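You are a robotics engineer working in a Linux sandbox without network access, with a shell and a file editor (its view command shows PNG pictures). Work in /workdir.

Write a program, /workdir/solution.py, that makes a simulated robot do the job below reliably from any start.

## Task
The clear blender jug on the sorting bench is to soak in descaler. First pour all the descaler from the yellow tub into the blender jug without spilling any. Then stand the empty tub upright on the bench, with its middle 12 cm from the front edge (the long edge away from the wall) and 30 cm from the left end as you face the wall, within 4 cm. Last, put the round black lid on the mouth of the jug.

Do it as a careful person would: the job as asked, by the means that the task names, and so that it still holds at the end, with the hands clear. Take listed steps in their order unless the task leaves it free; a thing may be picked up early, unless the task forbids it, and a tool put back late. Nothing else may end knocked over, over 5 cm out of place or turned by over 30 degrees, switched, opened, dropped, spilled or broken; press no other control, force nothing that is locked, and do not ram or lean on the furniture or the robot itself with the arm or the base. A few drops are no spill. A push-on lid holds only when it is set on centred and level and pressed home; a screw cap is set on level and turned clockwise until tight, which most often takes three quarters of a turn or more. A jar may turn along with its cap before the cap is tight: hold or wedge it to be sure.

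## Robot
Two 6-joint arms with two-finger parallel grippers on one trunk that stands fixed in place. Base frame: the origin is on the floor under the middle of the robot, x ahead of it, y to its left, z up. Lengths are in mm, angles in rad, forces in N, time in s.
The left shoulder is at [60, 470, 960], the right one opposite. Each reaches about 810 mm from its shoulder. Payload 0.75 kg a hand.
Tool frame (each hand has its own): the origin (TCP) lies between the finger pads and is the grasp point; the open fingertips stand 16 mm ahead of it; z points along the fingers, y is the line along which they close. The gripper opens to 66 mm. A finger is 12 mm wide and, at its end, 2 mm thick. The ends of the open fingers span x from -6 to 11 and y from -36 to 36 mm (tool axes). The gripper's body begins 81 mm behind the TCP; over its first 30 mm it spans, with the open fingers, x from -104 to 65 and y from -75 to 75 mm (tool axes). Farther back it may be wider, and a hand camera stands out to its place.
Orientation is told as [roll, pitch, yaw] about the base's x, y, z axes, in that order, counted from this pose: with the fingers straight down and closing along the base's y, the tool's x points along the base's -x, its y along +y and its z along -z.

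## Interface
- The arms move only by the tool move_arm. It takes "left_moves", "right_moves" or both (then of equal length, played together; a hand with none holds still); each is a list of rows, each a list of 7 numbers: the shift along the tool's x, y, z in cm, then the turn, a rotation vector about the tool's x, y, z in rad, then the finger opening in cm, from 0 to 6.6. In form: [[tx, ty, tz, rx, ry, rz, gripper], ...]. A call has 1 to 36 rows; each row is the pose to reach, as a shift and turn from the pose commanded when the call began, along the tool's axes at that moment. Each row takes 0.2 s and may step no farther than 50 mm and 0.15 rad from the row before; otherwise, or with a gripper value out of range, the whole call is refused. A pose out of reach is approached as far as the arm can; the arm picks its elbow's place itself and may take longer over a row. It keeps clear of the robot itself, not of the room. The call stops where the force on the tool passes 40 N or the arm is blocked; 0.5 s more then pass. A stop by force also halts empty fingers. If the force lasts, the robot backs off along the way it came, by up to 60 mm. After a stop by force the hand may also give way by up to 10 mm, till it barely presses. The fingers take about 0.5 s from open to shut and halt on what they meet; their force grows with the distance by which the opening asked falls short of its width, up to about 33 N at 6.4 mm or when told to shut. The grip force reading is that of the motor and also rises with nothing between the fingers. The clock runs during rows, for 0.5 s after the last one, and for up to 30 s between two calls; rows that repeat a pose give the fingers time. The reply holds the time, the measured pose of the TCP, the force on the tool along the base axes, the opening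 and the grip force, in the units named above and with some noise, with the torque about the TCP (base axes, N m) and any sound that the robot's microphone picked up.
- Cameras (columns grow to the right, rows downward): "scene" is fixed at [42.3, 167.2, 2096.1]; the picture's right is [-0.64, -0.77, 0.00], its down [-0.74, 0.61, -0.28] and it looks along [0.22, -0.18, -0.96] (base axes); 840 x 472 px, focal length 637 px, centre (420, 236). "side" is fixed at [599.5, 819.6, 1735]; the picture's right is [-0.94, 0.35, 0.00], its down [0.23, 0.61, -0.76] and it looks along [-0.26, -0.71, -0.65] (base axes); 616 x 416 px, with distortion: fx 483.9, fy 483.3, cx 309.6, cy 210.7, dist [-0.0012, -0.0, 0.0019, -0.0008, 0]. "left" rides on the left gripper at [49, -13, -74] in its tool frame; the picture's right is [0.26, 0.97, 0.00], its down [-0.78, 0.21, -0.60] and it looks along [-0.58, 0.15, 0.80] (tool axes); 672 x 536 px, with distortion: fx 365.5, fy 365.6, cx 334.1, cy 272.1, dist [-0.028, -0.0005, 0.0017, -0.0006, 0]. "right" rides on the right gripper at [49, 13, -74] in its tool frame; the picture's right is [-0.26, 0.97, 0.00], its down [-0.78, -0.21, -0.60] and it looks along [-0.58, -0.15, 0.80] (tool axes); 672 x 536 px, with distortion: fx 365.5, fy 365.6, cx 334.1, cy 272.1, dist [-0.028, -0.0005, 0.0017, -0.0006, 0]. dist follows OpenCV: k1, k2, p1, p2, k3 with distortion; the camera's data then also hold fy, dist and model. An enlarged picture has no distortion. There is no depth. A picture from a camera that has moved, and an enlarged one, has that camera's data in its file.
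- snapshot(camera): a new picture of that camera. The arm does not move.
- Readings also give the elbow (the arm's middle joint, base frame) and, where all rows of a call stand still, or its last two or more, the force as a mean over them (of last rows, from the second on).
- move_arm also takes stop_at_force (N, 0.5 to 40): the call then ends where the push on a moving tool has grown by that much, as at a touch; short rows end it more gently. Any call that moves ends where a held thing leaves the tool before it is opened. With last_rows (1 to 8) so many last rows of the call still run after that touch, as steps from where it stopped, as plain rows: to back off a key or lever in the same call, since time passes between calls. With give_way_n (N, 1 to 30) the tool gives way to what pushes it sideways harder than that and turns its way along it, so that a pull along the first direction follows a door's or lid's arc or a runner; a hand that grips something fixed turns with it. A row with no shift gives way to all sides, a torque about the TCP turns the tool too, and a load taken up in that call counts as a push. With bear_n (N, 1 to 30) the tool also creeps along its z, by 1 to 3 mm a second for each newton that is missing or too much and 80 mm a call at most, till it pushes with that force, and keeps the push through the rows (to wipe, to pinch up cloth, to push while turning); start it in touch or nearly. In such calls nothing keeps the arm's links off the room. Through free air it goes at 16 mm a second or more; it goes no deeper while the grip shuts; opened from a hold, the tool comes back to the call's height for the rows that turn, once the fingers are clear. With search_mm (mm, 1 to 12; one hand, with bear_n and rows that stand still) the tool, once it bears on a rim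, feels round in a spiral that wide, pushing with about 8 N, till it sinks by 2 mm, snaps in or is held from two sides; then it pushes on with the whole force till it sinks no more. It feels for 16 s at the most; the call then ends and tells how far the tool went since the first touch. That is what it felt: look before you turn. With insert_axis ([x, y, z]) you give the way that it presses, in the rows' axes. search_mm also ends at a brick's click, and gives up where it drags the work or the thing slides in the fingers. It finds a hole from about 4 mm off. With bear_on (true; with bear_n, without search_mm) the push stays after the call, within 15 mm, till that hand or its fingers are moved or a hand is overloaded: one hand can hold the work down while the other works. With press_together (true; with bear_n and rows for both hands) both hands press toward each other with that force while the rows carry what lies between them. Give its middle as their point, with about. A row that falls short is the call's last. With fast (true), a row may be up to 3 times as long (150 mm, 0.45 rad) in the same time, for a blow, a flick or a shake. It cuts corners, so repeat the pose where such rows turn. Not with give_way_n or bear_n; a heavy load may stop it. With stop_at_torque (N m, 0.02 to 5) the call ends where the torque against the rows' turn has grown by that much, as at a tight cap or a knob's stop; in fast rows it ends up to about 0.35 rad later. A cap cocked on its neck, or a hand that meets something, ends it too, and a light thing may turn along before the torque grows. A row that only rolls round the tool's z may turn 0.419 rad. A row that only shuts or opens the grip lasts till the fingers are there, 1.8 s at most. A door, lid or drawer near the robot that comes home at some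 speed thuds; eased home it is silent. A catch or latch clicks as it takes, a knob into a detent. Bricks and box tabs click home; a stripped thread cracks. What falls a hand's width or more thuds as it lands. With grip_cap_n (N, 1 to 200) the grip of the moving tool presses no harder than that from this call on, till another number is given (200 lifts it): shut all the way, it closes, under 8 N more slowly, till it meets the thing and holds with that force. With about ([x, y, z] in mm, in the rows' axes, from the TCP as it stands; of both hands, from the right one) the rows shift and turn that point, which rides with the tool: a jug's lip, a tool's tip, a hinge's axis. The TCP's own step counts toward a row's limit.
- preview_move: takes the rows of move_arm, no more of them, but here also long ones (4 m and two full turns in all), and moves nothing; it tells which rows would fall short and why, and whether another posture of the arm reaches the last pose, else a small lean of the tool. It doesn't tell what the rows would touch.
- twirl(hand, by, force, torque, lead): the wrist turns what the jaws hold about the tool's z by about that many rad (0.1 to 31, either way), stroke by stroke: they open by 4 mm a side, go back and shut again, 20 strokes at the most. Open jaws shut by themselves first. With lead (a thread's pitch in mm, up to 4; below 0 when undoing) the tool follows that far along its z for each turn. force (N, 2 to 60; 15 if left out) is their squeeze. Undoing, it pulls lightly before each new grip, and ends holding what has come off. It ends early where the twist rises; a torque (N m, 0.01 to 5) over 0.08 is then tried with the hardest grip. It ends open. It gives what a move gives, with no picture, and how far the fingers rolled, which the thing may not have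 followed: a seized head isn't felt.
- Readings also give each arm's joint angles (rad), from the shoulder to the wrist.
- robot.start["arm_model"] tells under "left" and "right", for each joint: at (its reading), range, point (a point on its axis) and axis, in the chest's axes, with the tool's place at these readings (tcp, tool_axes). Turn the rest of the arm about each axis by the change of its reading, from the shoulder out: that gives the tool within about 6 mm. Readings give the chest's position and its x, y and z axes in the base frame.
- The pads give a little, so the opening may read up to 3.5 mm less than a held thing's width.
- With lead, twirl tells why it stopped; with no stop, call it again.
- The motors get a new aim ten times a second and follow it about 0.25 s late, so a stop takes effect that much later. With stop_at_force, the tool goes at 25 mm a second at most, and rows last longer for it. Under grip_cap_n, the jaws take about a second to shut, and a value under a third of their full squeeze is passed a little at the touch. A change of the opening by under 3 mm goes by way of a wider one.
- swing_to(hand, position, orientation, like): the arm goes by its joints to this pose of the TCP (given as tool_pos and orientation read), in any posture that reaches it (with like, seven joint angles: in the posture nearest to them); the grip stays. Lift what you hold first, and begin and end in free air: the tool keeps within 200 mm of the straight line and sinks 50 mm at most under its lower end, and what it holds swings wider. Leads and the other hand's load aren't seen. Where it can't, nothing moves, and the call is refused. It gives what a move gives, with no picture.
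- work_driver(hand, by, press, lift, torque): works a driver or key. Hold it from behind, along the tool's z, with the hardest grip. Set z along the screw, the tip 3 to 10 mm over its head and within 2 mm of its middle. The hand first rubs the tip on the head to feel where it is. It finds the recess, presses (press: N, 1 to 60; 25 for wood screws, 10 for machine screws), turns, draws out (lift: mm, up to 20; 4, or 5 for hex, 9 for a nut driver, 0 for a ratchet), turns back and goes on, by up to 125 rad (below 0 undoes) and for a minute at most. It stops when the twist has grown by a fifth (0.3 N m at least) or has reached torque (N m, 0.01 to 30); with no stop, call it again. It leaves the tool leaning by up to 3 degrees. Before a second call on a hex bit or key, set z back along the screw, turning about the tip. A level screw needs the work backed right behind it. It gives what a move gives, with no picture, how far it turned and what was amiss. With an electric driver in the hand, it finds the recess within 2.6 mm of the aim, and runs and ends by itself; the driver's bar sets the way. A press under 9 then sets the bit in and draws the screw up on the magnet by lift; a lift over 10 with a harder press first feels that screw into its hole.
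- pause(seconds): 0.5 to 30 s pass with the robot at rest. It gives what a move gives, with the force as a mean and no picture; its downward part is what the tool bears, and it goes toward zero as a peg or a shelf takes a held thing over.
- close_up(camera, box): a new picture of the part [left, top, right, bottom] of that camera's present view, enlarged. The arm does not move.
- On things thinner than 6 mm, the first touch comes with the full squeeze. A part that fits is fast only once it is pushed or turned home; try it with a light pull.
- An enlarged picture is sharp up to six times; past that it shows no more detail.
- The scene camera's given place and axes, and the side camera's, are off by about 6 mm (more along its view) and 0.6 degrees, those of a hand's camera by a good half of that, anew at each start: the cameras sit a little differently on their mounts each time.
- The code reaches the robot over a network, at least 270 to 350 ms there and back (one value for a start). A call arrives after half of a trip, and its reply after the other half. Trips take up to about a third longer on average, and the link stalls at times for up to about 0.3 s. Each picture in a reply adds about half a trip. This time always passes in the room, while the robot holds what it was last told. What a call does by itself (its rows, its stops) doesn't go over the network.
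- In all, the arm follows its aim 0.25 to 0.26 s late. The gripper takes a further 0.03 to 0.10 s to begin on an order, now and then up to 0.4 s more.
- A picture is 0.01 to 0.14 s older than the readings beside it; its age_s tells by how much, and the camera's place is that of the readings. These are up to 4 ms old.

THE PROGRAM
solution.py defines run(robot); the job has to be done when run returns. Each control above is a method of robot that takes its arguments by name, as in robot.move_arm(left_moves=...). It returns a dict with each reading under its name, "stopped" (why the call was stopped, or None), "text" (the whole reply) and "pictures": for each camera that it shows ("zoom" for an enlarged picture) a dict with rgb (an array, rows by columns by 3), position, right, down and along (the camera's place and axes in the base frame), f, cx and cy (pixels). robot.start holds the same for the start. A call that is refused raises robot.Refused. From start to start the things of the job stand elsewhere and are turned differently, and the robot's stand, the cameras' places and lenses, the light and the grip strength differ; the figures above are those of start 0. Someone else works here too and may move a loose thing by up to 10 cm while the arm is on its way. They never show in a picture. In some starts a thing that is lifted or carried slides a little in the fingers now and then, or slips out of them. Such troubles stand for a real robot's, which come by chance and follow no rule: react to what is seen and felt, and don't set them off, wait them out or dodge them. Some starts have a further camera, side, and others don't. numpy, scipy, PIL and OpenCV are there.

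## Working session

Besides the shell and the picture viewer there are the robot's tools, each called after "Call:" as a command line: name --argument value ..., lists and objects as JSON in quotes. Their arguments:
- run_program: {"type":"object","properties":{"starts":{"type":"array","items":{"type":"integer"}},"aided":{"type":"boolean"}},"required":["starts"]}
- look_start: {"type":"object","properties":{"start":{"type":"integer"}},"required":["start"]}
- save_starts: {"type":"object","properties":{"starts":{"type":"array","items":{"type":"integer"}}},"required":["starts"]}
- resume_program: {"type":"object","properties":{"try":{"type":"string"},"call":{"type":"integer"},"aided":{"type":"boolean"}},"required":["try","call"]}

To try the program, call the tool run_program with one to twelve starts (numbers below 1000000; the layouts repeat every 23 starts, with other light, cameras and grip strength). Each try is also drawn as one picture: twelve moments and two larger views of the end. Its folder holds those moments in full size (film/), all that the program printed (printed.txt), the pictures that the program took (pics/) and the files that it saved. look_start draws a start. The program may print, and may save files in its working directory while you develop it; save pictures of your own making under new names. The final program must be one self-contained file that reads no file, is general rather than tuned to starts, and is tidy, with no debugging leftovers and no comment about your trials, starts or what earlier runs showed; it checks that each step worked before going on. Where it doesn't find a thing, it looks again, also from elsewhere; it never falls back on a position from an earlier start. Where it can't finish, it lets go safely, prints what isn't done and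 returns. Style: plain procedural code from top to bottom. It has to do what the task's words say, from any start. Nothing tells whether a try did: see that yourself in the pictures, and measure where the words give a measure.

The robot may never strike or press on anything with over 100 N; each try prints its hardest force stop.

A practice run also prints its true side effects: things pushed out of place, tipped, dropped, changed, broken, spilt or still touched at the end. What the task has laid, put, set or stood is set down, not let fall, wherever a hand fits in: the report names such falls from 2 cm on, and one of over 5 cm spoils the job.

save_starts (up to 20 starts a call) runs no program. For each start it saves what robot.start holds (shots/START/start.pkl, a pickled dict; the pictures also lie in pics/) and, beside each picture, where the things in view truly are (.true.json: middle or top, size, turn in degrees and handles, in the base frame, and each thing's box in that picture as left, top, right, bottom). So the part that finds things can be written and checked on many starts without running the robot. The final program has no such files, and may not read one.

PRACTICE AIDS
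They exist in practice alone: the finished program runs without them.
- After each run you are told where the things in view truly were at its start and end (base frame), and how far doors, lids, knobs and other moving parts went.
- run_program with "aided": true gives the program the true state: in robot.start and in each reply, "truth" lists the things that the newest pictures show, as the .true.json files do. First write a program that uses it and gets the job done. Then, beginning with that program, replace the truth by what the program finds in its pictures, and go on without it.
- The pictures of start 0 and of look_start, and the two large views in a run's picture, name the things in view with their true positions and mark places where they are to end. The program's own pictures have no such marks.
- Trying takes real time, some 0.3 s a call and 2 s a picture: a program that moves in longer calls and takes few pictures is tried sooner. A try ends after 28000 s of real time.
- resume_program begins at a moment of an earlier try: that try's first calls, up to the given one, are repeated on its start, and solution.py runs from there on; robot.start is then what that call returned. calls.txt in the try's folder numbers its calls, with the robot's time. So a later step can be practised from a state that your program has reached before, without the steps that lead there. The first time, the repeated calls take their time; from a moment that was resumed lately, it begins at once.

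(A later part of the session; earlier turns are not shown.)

```bash
cd /workdir; cat src/a_geom.py src/d_move.py
```

```text
"""Pour the descaler from the yellow tub into the blender jug, stand the tub on its spot, put the lid on the jug.

Lengths are in mm and angles in rad. A pose is a pair (position, rotation matrix); a thing's own frame has its
origin in the middle of its underside. The bench's frame has x toward the wall and y to the left.
"""
from functools import cache
from itertools import product

import cv2
import numpy as np
from scipy import ndimage
from scipy.spatial.transform import Rotation, Slerp

UP = np.array([0., 0., 1.])
HANDS = ('left', 'right')
THINGS, LOOSE = ('tub', 'bench', 'jug', 'lid', 'scale'), ('tub', 'jug', 'lid')
ORIGIN = np.zeros(3), np.eye(3)
EXACT = 1e-3
YAWS = np.radians(np.arange(0, 360, 10))

BENCH_Z = 860.
BENCH_HALF = np.array([250., 370.])
TUB_SPOT = np.array([-BENCH_HALF[0] + 120, BENCH_HALF[1] - 300, 0.])
BOARD_BOX = ((155, -195, 280), (260, 175, 530))
SCALE_BOXES = (((-140, -120, 12), (115, 120, 65)), ((-62, -128, 65), (100, 128, 105)),
               ((100, -20, 65), (135, 20, 165)), ((100, -92, 165), (140, 92, 260)))
TUB_HALF, TUB_HEIGHT, TUB_CORNER, TUB_WALL = np.array([65., 50.]), 80., 9., 2.7
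TUB_BOX = np.r_[-TUB_HALF, 0], np.r_[TUB_HALF, TUB_HEIGHT]
JUG_RADIUS, JUG_HEIGHT, JUG_CONE = 70., 205., (28.5, 32.)
JUG_HANDLE = np.array([[80, 0, 182], [95, 0, 180], [107, 0, 165], [106, 0, 135], [104, 0, 105], [90, 0, 87], [75, 0, 80.]])
LID_RADIUS, LID_HEIGHT, LID_SKIRT, LID_FLANGE, KNOB_RADIUS = 74., 39., 12., 27., 25.
BOXES = [('robot', (-300, -610, 700), (180, 610, 833)), ('robot', (-300, -220, 833), (0, 220, 1700)),
         ('bench', np.r_[-BENCH_HALF, -800], np.r_[BENCH_HALF, 0]), ('wall', (250, -600, -800), (450, 600, 2000)),
         ('wall', *BOARD_BOX), ('jug', (55, -10, 70), (120, 10, 192)), ('tub', *TUB_BOX),
         *[('scale', *box) for box in SCALE_BOXES]]
CYLINDERS = [('jug', JUG_RADIUS, JUG_HEIGHT), ('lid', LID_RADIUS, LID_FLANGE), ('lid', KNOB_RADIUS, LID_HEIGHT)]

SHOULDER = {'left': np.array([60., 470., 960.]), 'right': np.array([60., -470., 960.])}
JOINT_LOW = np.array([-2.96, -1.81, 0.035, -2.96, 0.1, -2.96])
JOINT_HIGH = np.array([2.96, 1.22, 2.5, 2.96, 2.19, 2.96])
JOINT_LAG = np.array([0, .006, .0075, .004, .005, 0])
SHOULDER_LAG, SHOULDER_DROOP = np.outer([2.2e-5, 6e-5], [0, 1, 0, 0, 0, 0])
UPPER_ARM, FOREARM, HAND_LENGTH = np.array([60., 0., 300.]), 300., 200.
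HOME = np.array([0, -.337, 1.585, 0, 1.901, 0])
# The slack that is left as the wrist gets farther from the shoulder: a stretched arm reads its friction as a large force.
REACH, REACH_SLACK = (500, 545, 575, 600, 700), (.75, .3, .11, 0, -1)
FINGER_BALLS = np.array([[4.5, 1.5, 11, 5.5], [0, 4, 0, 6], [7, 4, 0, 6], [-3, 7, -14, 8], [8, 7, -14, 8], [-7, 11, -32, 11],
                         [9, 11, -32, 11], [-15, 11, -54, 13], [16, 11, -50, 13], [0, 11, -70, 20]])
FINGER_EDGES = np.array([[[16.5, 17.6, -21.7], [9, 2.8, 14.3]], [[9, -.9, 14.3], [-.1, -.9, 14.3]],
                         [[-.1, -.9, 14.3], [-13.1, 2.7, -21.7]]])
CAMERA, OVER_FINGERS = np.array([49., 0., -74.]), np.array([-.29, 0., .957])
WIDTH = {'tub': TUB_WALL, 'lid': 2 * KNOB_RADIUS}
OPEN = {'tub': 40., 'lid': 66.}
MIDDLE = {'tub': TUB_HEIGHT / 2, 'lid': LID_HEIGHT / 2}
APPROACH, LIFT = 80., 30.


class Trouble(Exception):
    """A step did not work out."""


# ---------------------------------------------------------------- geometry

def turn(axis, angle):
    """Rotation matrices about the x (0), y (1) or z (2) axis."""
    angle = np.asarray(angle, float)
    i, j = (axis + 1) % 3, (axis + 2) % 3
    R = np.zeros(angle.shape + (3, 3))
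    R[..., axis, axis] = 1
    R[..., i, i] = R[..., j, j] = np.cos(angle)
    R[..., j, i] = np.sin(angle)
    R[..., i, j] = -np.sin(angle)
    return R


def rotation(vectors):
    vectors = np.asarray(vectors, float)
    return Rotation.from_rotvec(vectors.reshape(-1, 3)).as_matrix().reshape(vectors.shape + (3,))


def unit(v):
    return v / (np.linalg.norm(v, axis=-1, keepdims=True) + 1e-12)


def compose(a, b):
    """The pose b, given in the frame of pose a, in the frame that a is given in."""
    return a[0] + np.einsum('...ij,...j->...i', a[1], b[0]), a[1] @ b[1]


def inverse(pose):
    R = np.swapaxes(pose[1], -1, -2)
    return -np.einsum('...ij,...j->...i', R, pose[0]), R


def place(pose, points):
    """Points of a pose's frame in the outer frame."""
    return pose[0][..., None, :] + points @ np.swapaxes(pose[1], -1, -2)


def shifted(pose, by):
    return pose[0] + by, pose[1]


def turned(pose, R):
    """The pose turned about its own axes."""
    return pose[0], pose[1] @ R


def middle_of(name, pose):
    return pose[0] + MIDDLE[name] * pose[1][:, 2]


def on_bench(xy, yaw=0.):
    return np.array([xy[0], xy[1], BENCH_Z]), turn(2, yaw)


def tilt_of(R):
    return np.arccos(np.clip(R[..., 2, 2], -1, 1))


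def levelling(R, keep=0.):
    """The rotation that brings the z axis of R back to within the angle keep of upright."""
    return rotation(unit(np.cross(R[..., 2], UP)) * np.maximum(tilt_of(R) - keep, 0)[..., None])


def box_corners(low, high):
    return np.array([[x, y, z] for x in (low[0], high[0]) for y in (low[1], high[1]) for z in (low[2], high[2])], float)


def ring(half_x, half_y, corner, step=.8):
    """Points along a level rectangle with rounded corners, and their outward normals."""
    a = np.linspace(0, np.pi / 2, 25)
    arcs = [np.c_[sx * (half_x - corner) + corner * np.cos(a + k * np.pi / 2),
                  sy * (half_y - corner) + corner * np.sin(a + k * np.pi / 2)]
            for k, (sx, sy) in enumerate(((1, 1), (-1, 1), (-1, -1), (1, -1)))]
    line = np.concatenate(arcs + [arcs[0][:1]])
    length = np.r_[0, np.cumsum(np.linalg.norm(np.diff(line, axis=0), axis=1))]
    s = np.linspace(0, length[-1], int(length[-1] / step), endpoint=False)
    points = np.c_[np.interp(s, length, line[:, 0]), np.interp(s, length, line[:, 1]), 0 * s]
    return points, np.cross(unit(np.roll(points, -1, 0) - np.roll(points, 1, 0)), UP)


# ---------------------------------------------------------------- the arms' kinematics and shape

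def forward(hand, q):
    """The tool's pose, the elbow and the wrist at the joint angles q."""
    waist = turn(2, q[..., 0])
    fore = waist @ turn(1, q[..., 1] + q[..., 2])
    elbow = SHOULDER[hand] + waist @ turn(1, q[..., 1]) @ UPPER_ARM
    wrist = elbow + FOREARM * fore[..., 2]
    R = fore @ turn(2, q[..., 3]) @ turn(1, q[..., 4]) @ turn(2, q[..., 5])
    return (wrist + HAND_LENGTH * R[..., 2], R), elbow, wrist


def solve(hand, pose):
    """Joint angles for a tool pose, and the slack: the way left to a joint's limit or the end of the reach."""
    w = pose[0] - HAND_LENGTH * pose[1][..., 2] - SHOULDER[hand]
    out, reach = np.hypot(w[..., 0], w[..., 1]), np.linalg.norm(w, axis=-1)
    upper, crank = np.linalg.norm(UPPER_ARM), np.arctan2(UPPER_ARM[0], UPPER_ARM[2])
    bend = np.arccos(np.clip((reach ** 2 - upper ** 2 - FOREARM ** 2) / (2 * upper * FOREARM), -1, 1))
    q0 = np.arctan2(w[..., 1], w[..., 0])
    q1 = np.arctan2(out, w[..., 2]) - np.arctan2(FOREARM * np.sin(bend), upper + FOREARM * np.cos(bend)) - crank
    M = np.swapaxes(turn(2, q0) @ turn(1, q1 + bend + crank), -1, -2) @ pose[1]
    q = np.stack([q0, q1, bend + crank, np.arctan2(M[..., 1, 2], M[..., 0, 2]), tilt_of(M),
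                  np.arctan2(M[..., 2, 1], -M[..., 2, 0])], -1)
    return q, np.minimum(np.minimum(q - JOINT_LOW, JOINT_HIGH - q).min(-1), np.interp(reach, REACH, REACH_SLACK))


def trailing(hand, q, sides):
    """How far the joints trail their command: friction holds each back by the side it moves to, and a long arm droops."""
    out = np.linalg.norm((forward(hand, q)[2] - SHOULDER[hand])[..., :2], axis=-1)[..., None]
    return sides * (JOINT_LAG + out * SHOULDER_LAG) - (out - 160) * SHOULDER_DROOP


def finger_balls(opening):
    """Balls (x, y, z, radius) round the fingers, in the tool's frame."""
    finger = FINGER_BALLS + [0, opening / 2, 0, 0]
    return np.r_[finger, finger * [1, -1, 1, 1]]


def palm_balls(hand):
    rail = [[x, y, -88, 18] for x in (-14, 10) for y in (-60, -30, 0, 30, 60)]
    body = [[-88, 0, -105, 32], [-48, 0, -112, 22], [0, 0, -120, 34], [0, 0, -160, 34], [0, 0, -200, 34]]
    camera = [[53, 14 if hand == 'right' else -14, -80, 16]]
    return np.array(rail + body + camera, float)


def hand_balls(hand, opening):
    return np.r_[palm_balls(hand), finger_balls(opening)]


def arm_balls(hand, q, tool_balls):
    """Centres and radii of balls round the arm and round the given balls of the tool's frame."""
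    tool, elbow, wrist = forward(hand, q)
    fore = wrist[..., None, :] + np.linspace(.125, 1, 8)[:, None] * (elbow - wrist)[..., None, :]
    upper = SHOULDER[hand] + np.linspace(.2, .8, 4)[:, None] * (elbow - SHOULDER[hand])[..., None, :]
    radii = np.r_[tool_balls[:, 3], 42, 50, [30] * 5, 45, [38] * 4]
    return np.concatenate([place(tool, tool_balls[:, :3]), fore, upper], -2), radii


# ---------------------------------------------------------------- moving

def tool_pose(state, hand):
    reading = state['reading']
    R = Rotation.from_euler('xyz', reading[hand + '_orientation']).as_matrix() * [-1, 1, -1]
    return np.array(reading[hand + '_tool_pos']), R


def joints(state, hand):
    return solve(hand, tool_pose(state, hand))[0]


def held_grip(state):
    """The tool's pose, as it is read, in the frame of the held thing."""
    held = state['held']
    return turned(inverse(held['seen']), state['bias'][held['hand']].T)


def held_pose(state):
    return compose(tool_pose(state, state['held']['hand']), inverse(held_grip(state)))


def pressed(state, hand):
    """Whether the hand bears on something below it: it is pushed up harder than the joints' friction accounts for."""
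    lever = tool_pose(state, hand)[0] - SHOULDER[hand]
    return np.cross(lever, state['reading'][hand + '_wrist_force']) @ unit(np.cross(lever, UP)) > 5500


def take_in(state, reading):
    state['reading'] = reading
    for hand in HANDS:
        state['world'][hand] = arm_balls(hand, joints(state, hand), hand_balls(hand, reading[hand + '_gripper_width']))


def play(state, hand, poses):
    """One call that takes the tool from where it is read to be through the poses, leading the joints by their lag."""
    q, sides = np.r_[[joints(state, hand)], solve(hand, poses)[0]], [state['sides'][hand]]
    for step in np.diff(q, axis=0):
        sides.append(np.clip(sides[-1] + np.clip(step / .002, -1, 1), -1, 1))
    aims = forward(hand, q + trailing(hand, q, np.array(sides)))[0]
    p, R = compose(inverse(one_of(aims, 0)), one_of(aims, slice(1, None)))
    rows = np.c_[p / 10, Rotation.from_matrix(R).as_rotvec(), np.full(len(p), state['opening'][hand] / 10)]
    try:
        take_in(state, state['robot'].move_arm(**{hand + '_moves': rows.tolist()}))
    except state['robot'].Refused as refusal:
        raise Trouble(f'a move was refused: {refusal}')
    stopped = state['reading']['stopped']
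    state['sides'][hand] = np.zeros(6) if stopped else sides[-1]
    if stopped:
        raise Trouble(f'the {hand} arm stopped: {stopped}')


def nudge(state, hand, by, rows=1):
    p, R = tool_pose(state, hand)
    play(state, hand, (p + np.outer(np.arange(1, rows + 1) / rows, by), np.array([R] * rows)))


def follow(state, hand, path, stride):
    """Move along a path of tool poses by at most stride a row, easing in and out of every call."""
    turns = Rotation.from_matrix(path[1])
    steps = np.maximum(np.linalg.norm(np.diff(path[0], axis=0), axis=1), 280 * (turns[:-1].inv() * turns[1:]).magnitude())
    gone = np.r_[0, np.cumsum(steps + 1e-3)]
    calls = int(np.ceil(1.5 * gone[-1] / stride / 36))
    t = np.linspace(0, 1, max(int(np.ceil(1.5 * gone[-1] / stride / calls)), 3) + 1)
    for call in range(calls):
        s = (call + t * t * (3 - 2 * t)) / calls * gone[-1]
        p = np.stack([np.interp(s, gone, axis) for axis in path[0].T], -1)
        R = Slerp(gone, turns)(np.minimum(s, gone[-1])).as_matrix()
        now = tool_pose(state, hand)
        fading = 1 - t[:, None]
        p, R = p + fading * (now[0] - p[0]), rotation(fading * Rotation.from_matrix(now[1] @ R[0].T).as_rotvec()) @ R
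        play(state, hand, (p[1:], R[1:]))


def go_straight(state, hand, goal, stride=12, within=np.inf):
    """Move the tool straight to a pose, and correct until it is read to be within that distance of it."""
    for _ in range(8):
        now = tool_pose(state, hand)
        follow(state, hand, (np.array([now[0], goal[0]]), np.array([now[1], goal[1]])), stride)
        if np.linalg.norm(tool_pose(state, hand)[0] - goal[0]) < within or pressed(state, hand):
            break


def rise(state, hand, by, stride=8):
    """Go straight up, if the arm reaches there."""
    goal = shifted(tool_pose(state, hand), by * UP)
    for _ in range(8 if solve(hand, goal)[1] > 0 else 0):
        go_straight(state, hand, goal, stride)
        if tool_pose(state, hand)[0][2] > goal[0][2] - max(by / 4, 4):
            break


def travel(state, hand, goal):
    """Take an empty hand to a tool pose by a clear route."""
    path = route(hand, joints(state, hand), solve(hand, goal)[0], hand_balls(hand, state['opening'][hand]),
                 state['world'])
    if path is None:
        raise Trouble(f'the {hand} arm finds no clear route')
    follow(state, hand, path, 28)
    go_straight(state, hand, goal, within=10)


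def back_off(state, hand):
    """Draw an open hand back from the thing between its fingers, as far as the arm comfortably goes."""
    rise(state, hand, 8)
    ways = backed_off(tool_pose(state, hand), np.arange(10, APPROACH + 1, 10)[:, None])
    reach = np.cumprod(solve(hand, ways)[1] > 0).sum()
    if reach:
        go_straight(state, hand, (ways[0][reach - 1], ways[1]))


def go_home(state):
    for hand in HANDS:
        if np.abs(joints(state, hand) - HOME).max() > .15:
            travel(state, hand, forward(hand, HOME)[0])


def lower(state, hand, most):
    """Go down in short steps, by at most this much, until the hand stops following; tells whether it did."""
    heights = [tool_pose(state, hand)[0][2]]
    while heights[0] - heights[-1] < most:
        nudge(state, hand, -2.5 * UP)
        heights.append(tool_pose(state, hand)[0][2])
        if len(heights) > 7 and heights[-5] - heights[-1] < 3.5:
            return True
    return False
```

```bash
cd /workdir; cat src/e_look.py dev/harness.py; cat dev/lg.sh; ls runs | tail -30; ls
```

```text
# ---------------------------------------------------------------- looking

def scene_picture(state):
    return dict(state['robot'].snapshot(camera='scene')['pictures']['scene'], position=state['world']['eye'])


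def zoom_on(state, point, radius):
    """An enlarged picture from the scene camera of what lies within radius of a point."""
    scene = dict(state['scene'], position=state['world']['eye'])
    size = np.array(scene['rgb'].shape[1::-1])
    half = size * min(radius * scene['f'] / np.linalg.norm(point - scene['position']) / size[1], .5)
    middle = np.clip(project(scene, point), half, size - half)
    reply = state['robot'].close_up(camera='scene', box=np.r_[middle - half, middle + half].tolist())
    return dict(reply['pictures']['zoom'], position=scene['position'], size_doubt=.015)


def hand_camera(state, hand):
    """A hand's camera in the tool's frame, corrected by where the last reading's picture shows the fingers."""
    reading = state['reading']
    pic = carried(reading['pictures'][hand], inverse(tool_pose(state, hand)))
    fingers, quality = fit(pic, ORIGIN, lambda eye: finger_outline(eye, reading[hand + '_gripper_width']), dark_step,
                           (np.zeros((0, 3)), np.zeros(0)), 4, .006)
    return carried(pic, inverse(fingers)) if quality > .8 else pic


def hand_view(state, hand, frame):
    """A picture from a hand's camera, and the balls round its fingers, for the hand in the pose frame."""
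    pic = dict(state['cameras'][hand], rgb=state['robot'].snapshot(camera=hand)['pictures'][hand]['rgb'])
    fingers = finger_balls(state['reading'][hand + '_gripper_width'])
    return carried(pic, frame), (place(frame, fingers[:, :3]), fingers[:, 3] + 3)


def arms_in_the_way(state, margin=15):
    centres, radii = (np.concatenate(parts) for parts in zip(*(state['world'][hand] for hand in HANDS)))
    return centres, radii + margin


def shift_scene(state, by):
    """Shift all that the scene camera tells along the bench, so that it agrees with an arm."""
    world, by = state['world'], by * (1 - UP)
    world.update({name: shifted(world[name], by) for name in THINGS}, eye=world['eye'] + by)


def close_look(state, name, pose, shift, lean=EXACT):
    """The pose in which the scene camera shows the tub or the lid near the given one, or None."""
    pic = zoom_on(state, middle_of(name, pose), 125)
    return match(pic, name, pose, arms_in_the_way(state), shift, (lean, lean, .06 if name == 'tub' else EXACT))


def before_the_jug(state):
    """Balls round the arms and what they hold."""
    balls = arms_in_the_way(state)
    return with_load(balls, state['held']['name'], held_pose(state)) if state['held'] else balls


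def look_at_jug(state, jug, shift):
    """The pose in which the scene camera shows the jug's cone or rim near the given one, or None."""
    pic, balls = zoom_on(state, jug[0] + 130 * UP, 140), before_the_jug(state)
    cone = match(pic, 'cone', jug, balls, (shift, shift, EXACT))
    if share_in_view(pic['position'], 'rim', cone or jug, balls) < .4:
        return cone
    return match(pic, 'rim', cone or jug, balls, (3, 3, EXACT)) or cone


def views(state):
    """Pictures of the bench, each with what is in its way: twice from the scene camera, then from each hand."""
    for _ in range(2):
        yield scene_picture(state), arms_in_the_way(state)
    for hand, side in zip(HANDS, (1, -1)):
        home = forward(hand, HOME)[0]
        go_straight(state, hand, (np.array([260., side * 230, 1230]), turn(2, -side * .7) @ home[1]), 25)
        view = hand_view(state, hand, tool_pose(state, hand))
        go_straight(state, hand, home, 25)
        yield view


def locate(state, name, pic, in_the_way):
    """The pose in which a picture of the bench shows a thing, made exact by a closer look, or None."""
    world, level = state['world'], (15, 15, EXACT)
    if name == 'tub':
        rough = find_tub(pic)
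        return rough and (close_look(state, name, rough, level) or rough)
    if name == 'jug':
        closer = (look_at_jug(state, rough, 15) for rough in likely_jugs(pic, world['bench'], in_the_way))
        return next((on_bench(jug[0], handle_yaw(pic, jug)) for jug in closer if jug), None)
    wood = wood_tone(pic, world['tub'][0])
    if name == 'lid':
        closer = (close_look(state, name, rough, level) for rough in likely_lids(pic, world['bench'], wood, in_the_way))
        return next((lid for lid in closer if lid), None)
    if name == 'bench':
        return find_bench(pic, wood)
    return find_scale(pic, world['bench'], wood, in_the_way, [world[thing] for thing in LOOSE])


def survey(state, names):
    """Find the named things anew, and any that are not yet known, with the arms out of the way."""
    go_home(state)
    missing = [name for name in THINGS if name in names or name not in state['world']]
    for pic, in_the_way in views(state):
        while missing and (pose := locate(state, missing[0], pic, in_the_way)):
            state['world'][missing.pop(0)] = pose
        if not missing:
            return
    raise Trouble(f'the cameras do not show the {missing[0]}')


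def sight(state, hand, name, pose, shift, lean):
    """Where a hand's camera shows the tub or the lid to stand near a pose, or None.

    The thing stands level, so any slant that it shows tells how the hand is turned from its reading: its bias.
    """
    tool = turned(tool_pose(state, hand), state['bias'][hand])
    pic, fingers = hand_view(state, hand, tool)
    seen = match(pic, name, pose, fingers, shift, (lean, lean, lean if name == 'tub' else EXACT))
    if seen is None:
        return None
    error = pose[1] @ seen[1].T
    state['bias'][hand] = state['bias'][hand] @ tool[1].T @ error @ tool[1]
    return tool[0] + error @ (seen[0] - tool[0]), pose[1]

"""Runs main.run with a log of what it believes, beside the truth where the run is aided. The truth is never used."""
import sys,time,os,pickle; sys.path.insert(0,'/workdir/dev')
import numpy as np, cv2, main as M
from PIL import Image
from scipy.spatial.transform import Rotation
np.set_printoptions(precision=1,suppress=True,linewidth=220)
NAMES={'flat cell tub':'tub','blender jug':'jug','blender lid':'lid'}
LOG=open('log.txt','w'); T={}; N=[0,0]; S=[None]; AIM=[None]
def log(*a): print(*a,file=LOG,flush=True)
def rv(R): return np.degrees(Rotation.from_matrix(R).as_rotvec())
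class Spy:
    def __init__(s,r): s.r=r; s.start=r.start; s.Refused=r.Refused; s.note(r.start)
    def note(s,rep):
        for t in rep.get('truth') or []:
            if t['name'] in NAMES: T[NAMES[t['name']]]=(N[0],t)
    def __getattr__(s,k):
        def f(**kw):
            N[0]+=1; rep=getattr(s.r,k)(**kw); s.note(rep)
            if k=='move_arm':
                h=[x for x in kw if 'moves' in x][0][:-6]; rows=np.array(kw[h+'_moves'])
                log(f'   #{N[0]} {h} n{len(rows)} t{rep["time_s"]}',np.array(rep[h+'_tool_pos']),'miss',np.array(rep[h+'_tool_pos'])-AIM[0][0][-1],'%.1f'%np.linalg.norm(rv(M.tool_pose({'reading':rep},h)[1]@AIM[0][1][-1].T)),'F',np.array(rep[h+'_wrist_force']),'w',rep[h+'_gripper_width'],rep[h+'_finger_force'],rep['stopped'] or '',*[v for k2,v in rep.items() if 'sound' in k2 or 'hear' in k2])
            return rep
        return f
def true(name):
    if name not in T or T[name][0]<N[0]-1: return ''
    t=T[name][1]; c=np.array(t['centre'])
    if name=='jug': a=np.radians(t['yaw']); c=c-25*np.array([np.cos(a),np.sin(a),0])
    return f"TRUE {c} yaw {t['yaw']} tilt {t['tilt']}"
def centre(name,pose): return pose[0]+pose[1][:,2]*{'tub':40,'lid':19.5}.get(name,103)
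def wrap(name,after=None,before=None):
    f=getattr(M,name)
    def g(*a,**k):
        if before: before(*a,**k)
        r=f(*a,**k)
        if after: after(r,*a,**k)
        return r
    setattr(M,name,g)
def on_fit(r,pic,pose,outline,step,balls,shift,lean):
    name=outline.__name__[:-8] or 'fingers'; N[1]+=1
    X,_=M.outline_in_view(pic,r[0],outline,balls); uv=M.project(pic,M.place(r[0],X))
    im=((pic['rgb']/255.)**.75*255).astype(np.uint8)
    for u in uv[::2]: cv2.circle(im,(int(u[0]*8-4),int(u[1]*8-4)),10,(255,0,0),-1,cv2.LINE_AA,3)
    Image.fromarray(im).save(f'fit{N[0]:03d}_{name}.jpg',quality=85)
    if not os.path.exists(f'fit{N[0]:03d}_{name}.pkl'): pickle.dump((dict(pic,rgb=cv2.imencode('.png',pic['rgb'])[1]),pose,balls,shift,lean,r,true({'cone':'jug','rim':'jug'}.get(name,name))),open(f'fit{N[0]:03d}_{name}.pkl','wb'))
    log(f' fit #{N[0]} {name} {"hand" if "dist" in pic else "scene"} q {r[1]:.2f} n {len(X)} d',centre(name,r[0])-centre(name,pose),rv(r[0][1]@pose[1].T),'at',centre(name,r[0]),'tilt %.1f'%np.degrees(M.tilt_of(r[0][1])),true({'cone':'jug','rim':'jug'}.get(name,name)))
def on_held(tag):
    def f(r,state,*a,**k):
        if state['held']:
            n=state['held']['name']; p=M.held_pose(state)
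            log(f'{tag} {r}: held {n}',centre(n,p),'tilt %.1f'%np.degrees(M.tilt_of(p[1])),true(n),'bias',rv(state['bias'][state['held']['hand']]),'shift',state['world']['eye']-state['scene']['position'])
    return f
def on_choose(r,name,uses,world,failed):
    log('choose',name,len(uses),None if r is None else (round(float(r[0]),2),r[1],r[2][0],'lean %.0f'%np.degrees(np.pi-M.tilt_of(r[2][1])),'up' if r[2][1][2,0]>0 else 'dn',r[4][0]))
def on_survey(r,state,names):
    for n in M.THINGS: log('survey',n,state['world'][n][0],'yaw %.0f'%rv(state['world'][n][1])[2],true(n))
wrap('play',before=lambda st,h,p: AIM.__setitem__(0,p)); wrap('fit',on_fit); wrap('choose',on_choose); wrap('survey',on_survey)
for n in ('check_hold','align_scene'): wrap(n,on_held(n))
for n in ('pick_up','travel','empty_tub','seat_lid','carry','put_down','lower','let_go','aim_tub','aim_lid','tip','go_home','clear_away','jug_has_stayed','pour_descaler','stand_tub','cover_jug'):
    wrap(n,before=lambda *a,n=n,**k: log(f'== {n} #{N[0]}'))
wrap('lower',lambda r,state,*a: (S[0].snapshot(camera='scene') if 'truth' in S[0].start else 0,on_held('lowered')(r,state)))
wrap('sight',lambda r,state,hand,name,*a: log('sight',name,r and centre(name,r),true(name),'bias',rv(state['bias'][hand])))
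def on_liquid(r,pic,tub,balls): log('liquid',r); Image.fromarray(pic['rgb']).save(f'liq{N[0]:03d}.jpg')
wrap('shows_liquid',on_liquid)
wrap('best_pour',lambda r,hand,grip,world: log('pour rating %.2f'%r[0]) if sys._getframe(2).f_code.co_name=='aim_tub' else 0)
def run(robot):
    t=time.time(); S[0]=Spy(robot); M.print=lambda *a: (print(*a),log('PRINT',*a))
    M.run(S[0]); print('real %.0f s, calls %d'%(time.time()-t,N[0]))
#!/bin/bash
# short log
for r in "$@"; do echo "=== $r"; grep -h 'PRINT\|^choose\|rating\|^lowered\|^liquid\|False\|None\|== clear\|== empty\|stop\|blocked' runs/$r*/log.txt | cut -c1-170; done
016_start6
017_start1
018_start2
018_start3
018_start4
018_start5
018_start7
018_start8
019_start3
019_start4
020_start3
020_start4
020_start9
021_start7
022_start10
022_start16
022_start18
022_start19
022_start22
022_start9
023_start11
023_start12
023_start13
023_start14
023_start15
023_start17
023_start20
023_start21
023_start25
023_start26
dev
out
pics
runs
shots
solution.py
src
src_v1
src_v2
src_v3
src_v4
src_v5
start0
```

```bash
cd /workdir; ls runs/023_start26 | head -80 | tr '\n' ' '; echo; sed -n 1,75p runs/023_start26/log.txt | cut -c1-190; sed -n 25,50p runs/023_start26/calls.txt | cut -c1-150
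```

```text
calls.txt film film.png fit000_fingers.jpg fit000_fingers.pkl fit002_tub.jpg fit002_tub.pkl fit003_cone.jpg fit003_cone.pkl fit003_rim.jpg fit003_rim.pkl fit004_lid.jpg fit004_lid.pkl fit007_tub.jpg fit007_tub.pkl fit008_tub.jpg fit008_tub.pkl fit013_tub.jpg fit013_tub.pkl fit015_tub.jpg fit015_tub.pkl fit017_tub.jpg fit017_tub.pkl fit020_tub.jpg fit020_tub.pkl fit023_tub.jpg fit023_tub.pkl fit024_tub.jpg fit024_tub.pkl fit028_tub.jpg fit028_tub.pkl fit029_tub.jpg fit029_tub.pkl fit030_cone.jpg fit030_cone.pkl fit030_rim.jpg fit030_rim.pkl fit033_tub.jpg fit033_tub.pkl fit034_tub.jpg fit034_tub.pkl fit035_cone.jpg fit035_cone.pkl fit035_rim.jpg fit035_rim.pkl fit040_tub.jpg fit040_tub.pkl fit041_tub.jpg fit041_tub.pkl fit046_tub.jpg fit046_tub.pkl fit051_tub.jpg fit051_tub.pkl fit052_tub.jpg fit052_tub.pkl fit076_tub.jpg fit076_tub.pkl fit077_cone.jpg fit077_cone.pkl fit079_cone.jpg fit079_cone.pkl fit079_rim.jpg fit079_rim.pkl fit080_lid.jpg fit080_lid.pkl fit083_lid.jpg fit083_lid.pkl fit084_lid.jpg fit084_lid.pkl fit088_lid.jpg fit088_lid.pkl fit090_lid.jpg fit090_lid.pkl fit092_lid.jpg fit092_lid.pkl fit099_lid.jpg fit099_lid.pkl fit102_lid.jpg fit102_lid.pkl fit103_lid.jpg 
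 fit #0 fingers hand q 1.00 n 107 d [ 1.8  1.  -0.9] [ 0.2  0.  -0.3] at [  1.8   1.  102.1] tilt 0.2 
 fit #0 fingers hand q 1.00 n 103 d [-0.3  0.4  2.5] [-0.   0.1  0. ] at [ -0.3   0.4 105.5] tilt 0.1 
== pour_descaler #0
== go_home #0
 fit #2 tub scene q 1.00 n 190 d [-2.5 -1.3  0. ] [ 0.  -0.   0.1] at [548.2 -82.3 900. ] tilt 0.0 TRUE [543. -93. 900.] yaw 0.0 tilt 0
 fit #3 cone scene q 1.00 n 56 d [-2.5 -4.2 -0. ] [0. 0. 0.] at [396.2  87.8 963. ] tilt 0.0 TRUE [390.   78.4 963. ] yaw -1.0 tilt 0
 fit #3 rim scene q 0.95 n 113 d [-1.2 -0.7 -0. ] [ 0. -0. -0.] at [395.   87.1 963. ] tilt 0.0 TRUE [390.   78.4 963. ] yaw -1.0 tilt 0
 fit #4 lid scene q 0.78 n 169 d [ 3.9  2.3 -0. ] [ 0. -0.  0.] at [719.3 207.4 879.5] tilt 0.0 TRUE [715. 197. 879.] yaw -158.0 tilt 0
survey tub [548.2 -82.3 860. ] yaw 0 TRUE [543. -93. 900.] yaw 0.0 tilt 0
survey bench [712.6 -15.6 860. ] yaw 45 
survey jug [395.   87.1 860. ] yaw 3 TRUE [390.   78.4 963. ] yaw -1.0 tilt 0
survey lid [719.4 207.4 860. ] yaw 0 TRUE [715. 197. 879.] yaw -158.0 tilt 0
survey scale [ 729.6 -244.7  860. ] yaw 45 
choose tub 50 (0.32, 'right', array([ 63.6, -16. ,  68. ]), 'lean 49', 'dn', array([ 294.6,  115.3, 1126. ]))
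choose tub 0 None
== pick_up #4
== travel #4
   #5 right n26 t36.1 [ 550.1 -192.4 1020.5] miss [ 1.8 -2.1 -0.2] 0.8 F [-25.7 -10.6  -7.7] w 40.0 0.1 
   #6 right n3 t37.5 [ 548.2 -189.  1019.4] miss [-0.1  1.3 -1.3] 0.2 F [15.   4.5  3.8] w 40.0 0.0 
 fit #7 tub scene q 1.00 n 177 d [-0.  0.  0.] [ 0. -0.  0.] at [548.2 -82.3 900. ] tilt 0.0 TRUE [543. -93. 900.] yaw 0.0 tilt 0
 fit #8 tub hand q 0.94 n 101 d [ -8.9 -18.3 -18.4] [-4.4  0.6  1.2] at [ 539.2 -100.6  881.6] tilt 4.4 TRUE [543. -93. 900.] yaw 0.0 tilt 0
sight tub [542.7 -90.2 888.7] TRUE [543. -93. 900.] yaw 0.0 tilt 0 bias [ 1.2 -4.4  0.6]
== travel #8
   #9 right n6 t42.1 [ 478.9 -126.8  974.8] miss [-0.1 -1.3 -3.3] 0.4 F [21.2  9.6  0.7] w 40.0 0.0 
   #10 right n3 t43.8 [ 478.8 -126.1  977.9] miss [-0.2 -0.6 -0.2] 0.3 F [ 7.7  2.7 -5.3] w 40.0 0.1 
   #11 right n4 t45.3 [ 479.5 -110.   963.8] miss [ 0.5 -0.5  4.9] 0.7 F [-14.2  -8.7   0.6] w 40.0 0.0 
   #12 right n3 t46.8 [ 477.7 -108.4  959.4] miss [-1.3  1.1  0.5] 0.3 F [-14.6  -7.2  -0.5] w 40.0 0.0 
 fit #13 tub hand q 0.99 n 82 d [-5.5  1.5  1.4] [ 0.3 -0.6  0.5] at [537.1 -88.7 890. ] tilt 0.7 TRUE [543. -93. 900.] yaw 0.0 tilt 0
sight tub [536.6 -89.5 889.3] TRUE [543. -93. 900.] yaw 0.0 tilt 0 bias [ 1.1 -4.1  1.4]
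   #14 right n5 t49.3 [473.3 -90.4 936.5] miss [ 0.4 -0.8 -0. ] 0.2 F [4.9 2.  6.1] w 40.0 0.2 
 fit #15 tub hand q 0.97 n 63 d [-0.3 -0.4  1.1] [-0.   0.1  0. ] at [536.3 -89.9 890.4] tilt 0.1 TRUE [543. -93. 900.] yaw 0.0 tilt 0
sight tub [536.4 -89.9 890.5] TRUE [543. -93. 900.] yaw 0.0 tilt 0 bias [ 1.2 -4.1  1.3]
   #16 right n3 t51.5 [472.8 -77.2 923.1] miss [ 0.1  0.7 -0. ] 0.3 F [-16.3 -11.1   0.9] w 40.0 0.0 
 fit #17 tub hand q 1.00 n 70 d [-0.5 -0.1 -0.7] [-0.  0.  0.] at [535.8 -90.1 889.8] tilt 0.0 TRUE [543. -93. 900.] yaw 0.0 tilt 0
sight tub [535.9 -90.1 889.9] TRUE [543. -93. 900.] yaw 0.0 tilt 0 bias [ 1.2 -4.1  1.3]
   #18 right n3 t53.6 [471.8 -74.9 918.4] miss [-0.4 -0.7  0.5] 0.4 F [5.9 0.9 6.1] w 40.0 0.0 
   #19 right n4 t55.5 [471.7 -74.6 918.1] miss [-0.1  0.3 -0.3] 0.2 F [2.6 0.2 7.1] w 2.6 33.0 
 fit #20 tub hand q 0.98 n 43 d [ 0.2  0.5 -0.2] [-0.   0.1 -0. ] at [ 31.8 -63.5   6.8] tilt 130.7 TRUE [542. -94. 900.] yaw 0.0 tilt 0
check_hold True: held tub [535.3 -90.4 889.9] tilt 0.1 TRUE [542. -94. 900.] yaw 0.0 tilt 0 bias [ 1.2 -4.1  1.3] shift [-5.5 -7.9  0. ]
   #21 right n6 t58.1 [471.  -74.5 935.6] miss [ -0.7   0.1 -12.5] 1.8 F [ -1.4  -0.5 -11.9] w 2.6 33.3 
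   #22 right n3 t59.5 [471.1 -73.5 946.4] miss [-0.6  1.1 -1.7] 0.8 F [21.9 14.1 -5.5] w 2.6 32.9 
 fit #23 tub hand q 0.48 n 43 d [0.3 0.1 0.3] [-0.  -0.1  0. ] at [ 32.1 -63.4   7. ] tilt 130.8 TRUE [540. -93. 912.] yaw -1.0 tilt 2
 fit #23 tub hand q 0.55 n 45 d [1.4 0.2 0.6] [-0.1 -0.   0.1] at [ 33.2 -63.3   7.4] tilt 130.8 TRUE [540. -93. 912.] yaw -1.0 tilt 2
 fit #23 tub hand q 0.78 n 45 d [4.9 0.4 0.8] [-0.1 -0.3  0.2] at [ 36.7 -63.1   7.6] tilt 131.1 TRUE [540. -93. 912.] yaw -1.0 tilt 2
 fit #23 tub hand q 0.65 n 44 d [5.3 0.4 1.2] [-0.3 -0.8  0.3] at [ 37.1 -63.1   8. ] tilt 131.6 TRUE [540. -93. 912.] yaw -1.0 tilt 2
check_hold True: held tub [533.8 -92.6 913.4] tilt 0.7 TRUE [540. -93. 912.] yaw -1.0 tilt 2 bias [ 1.2 -4.1  1.3] shift [-5.5 -7.9  0. ]
 fit #24 tub scene q 1.00 n 87 d [ 5.2  1.8 -0.1] [ 0.1 -0.  -0.8] at [539.  -90.7 913.3] tilt 0.8 TRUE [540. -93. 912.] yaw -1.0 tilt 2
align_scene True: held tub [533.8 -92.6 913.4] tilt 0.7 TRUE [540. -93. 912.] yaw -1.0 tilt 2 bias [ 1.2 -4.1  1.3] shift [-10.7  -9.7   0. ]
== aim_tub #24
pour rating 0.15
== carry #24
   #25 right n3 t63.1 [470.  -75.2 950.1] miss [-1.1 -1.7 -2.3] 0.5 F [ -1.6   1.9 -12.9] w 2.6 33.4 
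   #26 right n22 t75.8 [ 325.1  -95.5 1135.3] miss [-2.4 -2.  -0.8] 0.7 F [  0.4   1.  -13.7] w 2.6 33.0 
   #27 right n22 t81.0 [ 179.    85.9 1211.7] miss [-1.9 -2.4  5.4] 0.9 F [-10.9 -23.5 -18.7] w 2.6 33.4 
 fit #28 tub hand q 0.49 n 45 d [0.3 0.3 0.4] [-0.  -0.1  0. ] at [ 37.  -62.8   8. ] tilt 131.1 TRUE [ 234.  101. 1170.] yaw 20.0 tilt 19
 fit #28 tub hand q 0.51 n 46 d [0.3 0.3 0.5] [-0.  -0.2  0.1] at [ 37.  -62.8   8.1] tilt 131.2 TRUE [ 234.  101. 1170.] yaw 20.0 tilt 19
 fit #28 tub hand q 0.75 n 47 d [3.3 0.5 0.9] [-0.1 -0.3  0.2] at [ 40.1 -62.6   8.5] tilt 131.3 TRUE [ 234.  101. 1170.] yaw 20.0 tilt 19
 fit #28 tub hand q 0.98 n 50 d [8.7 0.5 8.5] [-0.7 -0.5  0.6] at [ 45.5 -62.6  16. ] tilt 131.5 TRUE [ 234.  101. 1170.] yaw 20.0 tilt 19
check_hold True: held tub [ 237.    97.7 1159.3] tilt 15.0 TRUE [ 234.  101. 1170.] yaw 20.0 tilt 19 bias [ 1.2 -4.1  1.3] shift [-10.7  -9.7   0. ]
 fit #29 tub scene q 0.97 n 87 d [-8.7  1.1 -0.2] [ 0.1 -0.3  1. ] at [ 228.2   98.9 1159.1] tilt 14.9 TRUE [ 234.  101. 1171.] yaw 20.0 tilt 19
align_scene True: held tub [ 237.    97.7 1159.3] tilt 15.0 TRUE [ 234.  101. 1171.] yaw 20.0 tilt 19 bias [ 1.2 -4.1  1.3] shift [ -2.  -10.9   0. ]
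== jug_has_stayed #29
 fit #30 cone scene q 1.00 n 57 d [1.3 0.6 0. ] [0. 0. 0.] at [394.3  76.8 963. ] tilt 0.0 TRUE [390.   78.4 963. ] yaw -1.0 tilt 0
 fit #30 rim scene q 0.96 n 111 d [-1.2 -0.6 -0. ] [ 0. -0. -0.] at [393.1  76.2 963. ] tilt 0.0 TRUE [390.   78.4 963. ] yaw -1.0 tilt 0
   #31 right n10 t87.1 [ 237.9   87.4 1217.4] miss [-3.3  2.6  0.5] 0.6 F [-17.6 -26.4 -22.1] w 2.6 32.9 
== tip #31
   #32 right n13 t90.5 [ 266.7   60.6 1227.9] miss [ 3.8  1.6 -6.8] 0.8 F [17.8 22.2  7.5] w 2.6 33.0 
 fit #33 tub hand q 1.00 n 51 d [ 0.1 -0.1  0.4] [-0.  -0.1 -0. ] at [ 45.6 -62.8  16.4] tilt 131.6 TRUE [ 316.   86. 1184.] yaw 22.0 tilt 39
check_hold True: held tub [ 311.8   86.9 1168.2] tilt 34.8 TRUE [ 316.   86. 1184.] yaw 22.0 tilt 39 bias [ 1.2 -4.1  1.3] shift [ -2.  -10.9   0. ]
 fit #34 tub scene q 0.90 n 114 d [ 6.1 -0.2 -0.8] [ 2.1  1.  -0.3] at [ 317.9   86.7 1167.4] tilt 37.1 TRUE [ 316.   86. 1184.] yaw 21.0 tilt 39
align_scene True: held tub [ 311.8   86.9 1168.2] tilt 34.8 TRUE [ 316.   86. 1184.] yaw 21.0 tilt 39 bias [ 1.2 -4.1  1.3] shift [ -8.1 -10.7   0. ]
== jug_has_stayed #34
 fit #35 cone scene q 1.00 n 19 d [ 1.3  0.4 -0. ] [-0. -0. -0.] at [388.3  76.8 963. ] tilt 0.0 TRUE [390.   78.4 963. ] yaw -1.0 tilt 0
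 fit #35 rim scene q 0.98 n 61 d [-1.5 -0.5 -0. ] [-0. -0. -0.] at [386.7  76.3 963. ] tilt 0.0 TRUE [390.   78.4 963. ] yaw -1.0 tilt 0
   #36 right n3 t94.1 [ 259.3   58.5 1235.3] miss [ 2.5 -0.5  0.4] 0.3 F [19.9 21.3  8.1] w 2.6 33.5 
25 63.1 s move_arm
26 75.8 s move_arm
27 81.0 s move_arm
28 81.3 s snapshot
29 82.7 s close_up
30 83.5 s close_up
31 87.1 s move_arm
32 90.5 s move_arm
33 90.8 s snapshot
34 91.4 s close_up
35 92.2 s close_up
36 94.1 s move_arm
37 102.1 s move_arm
38 110.1 s move_arm
39 114.9 s pause
40 115.2 s snapshot
41 116.3 s close_up
42 118.3 s move_arm
43 119.7 s move_arm
44 125.3 s move_arm
45 130.9 s move_arm
46 131.2 s snapshot
47 131.9 s close_up
48 133.5 s move_arm
49 147.5 s move_arm
50 153.5 s move_arm
```

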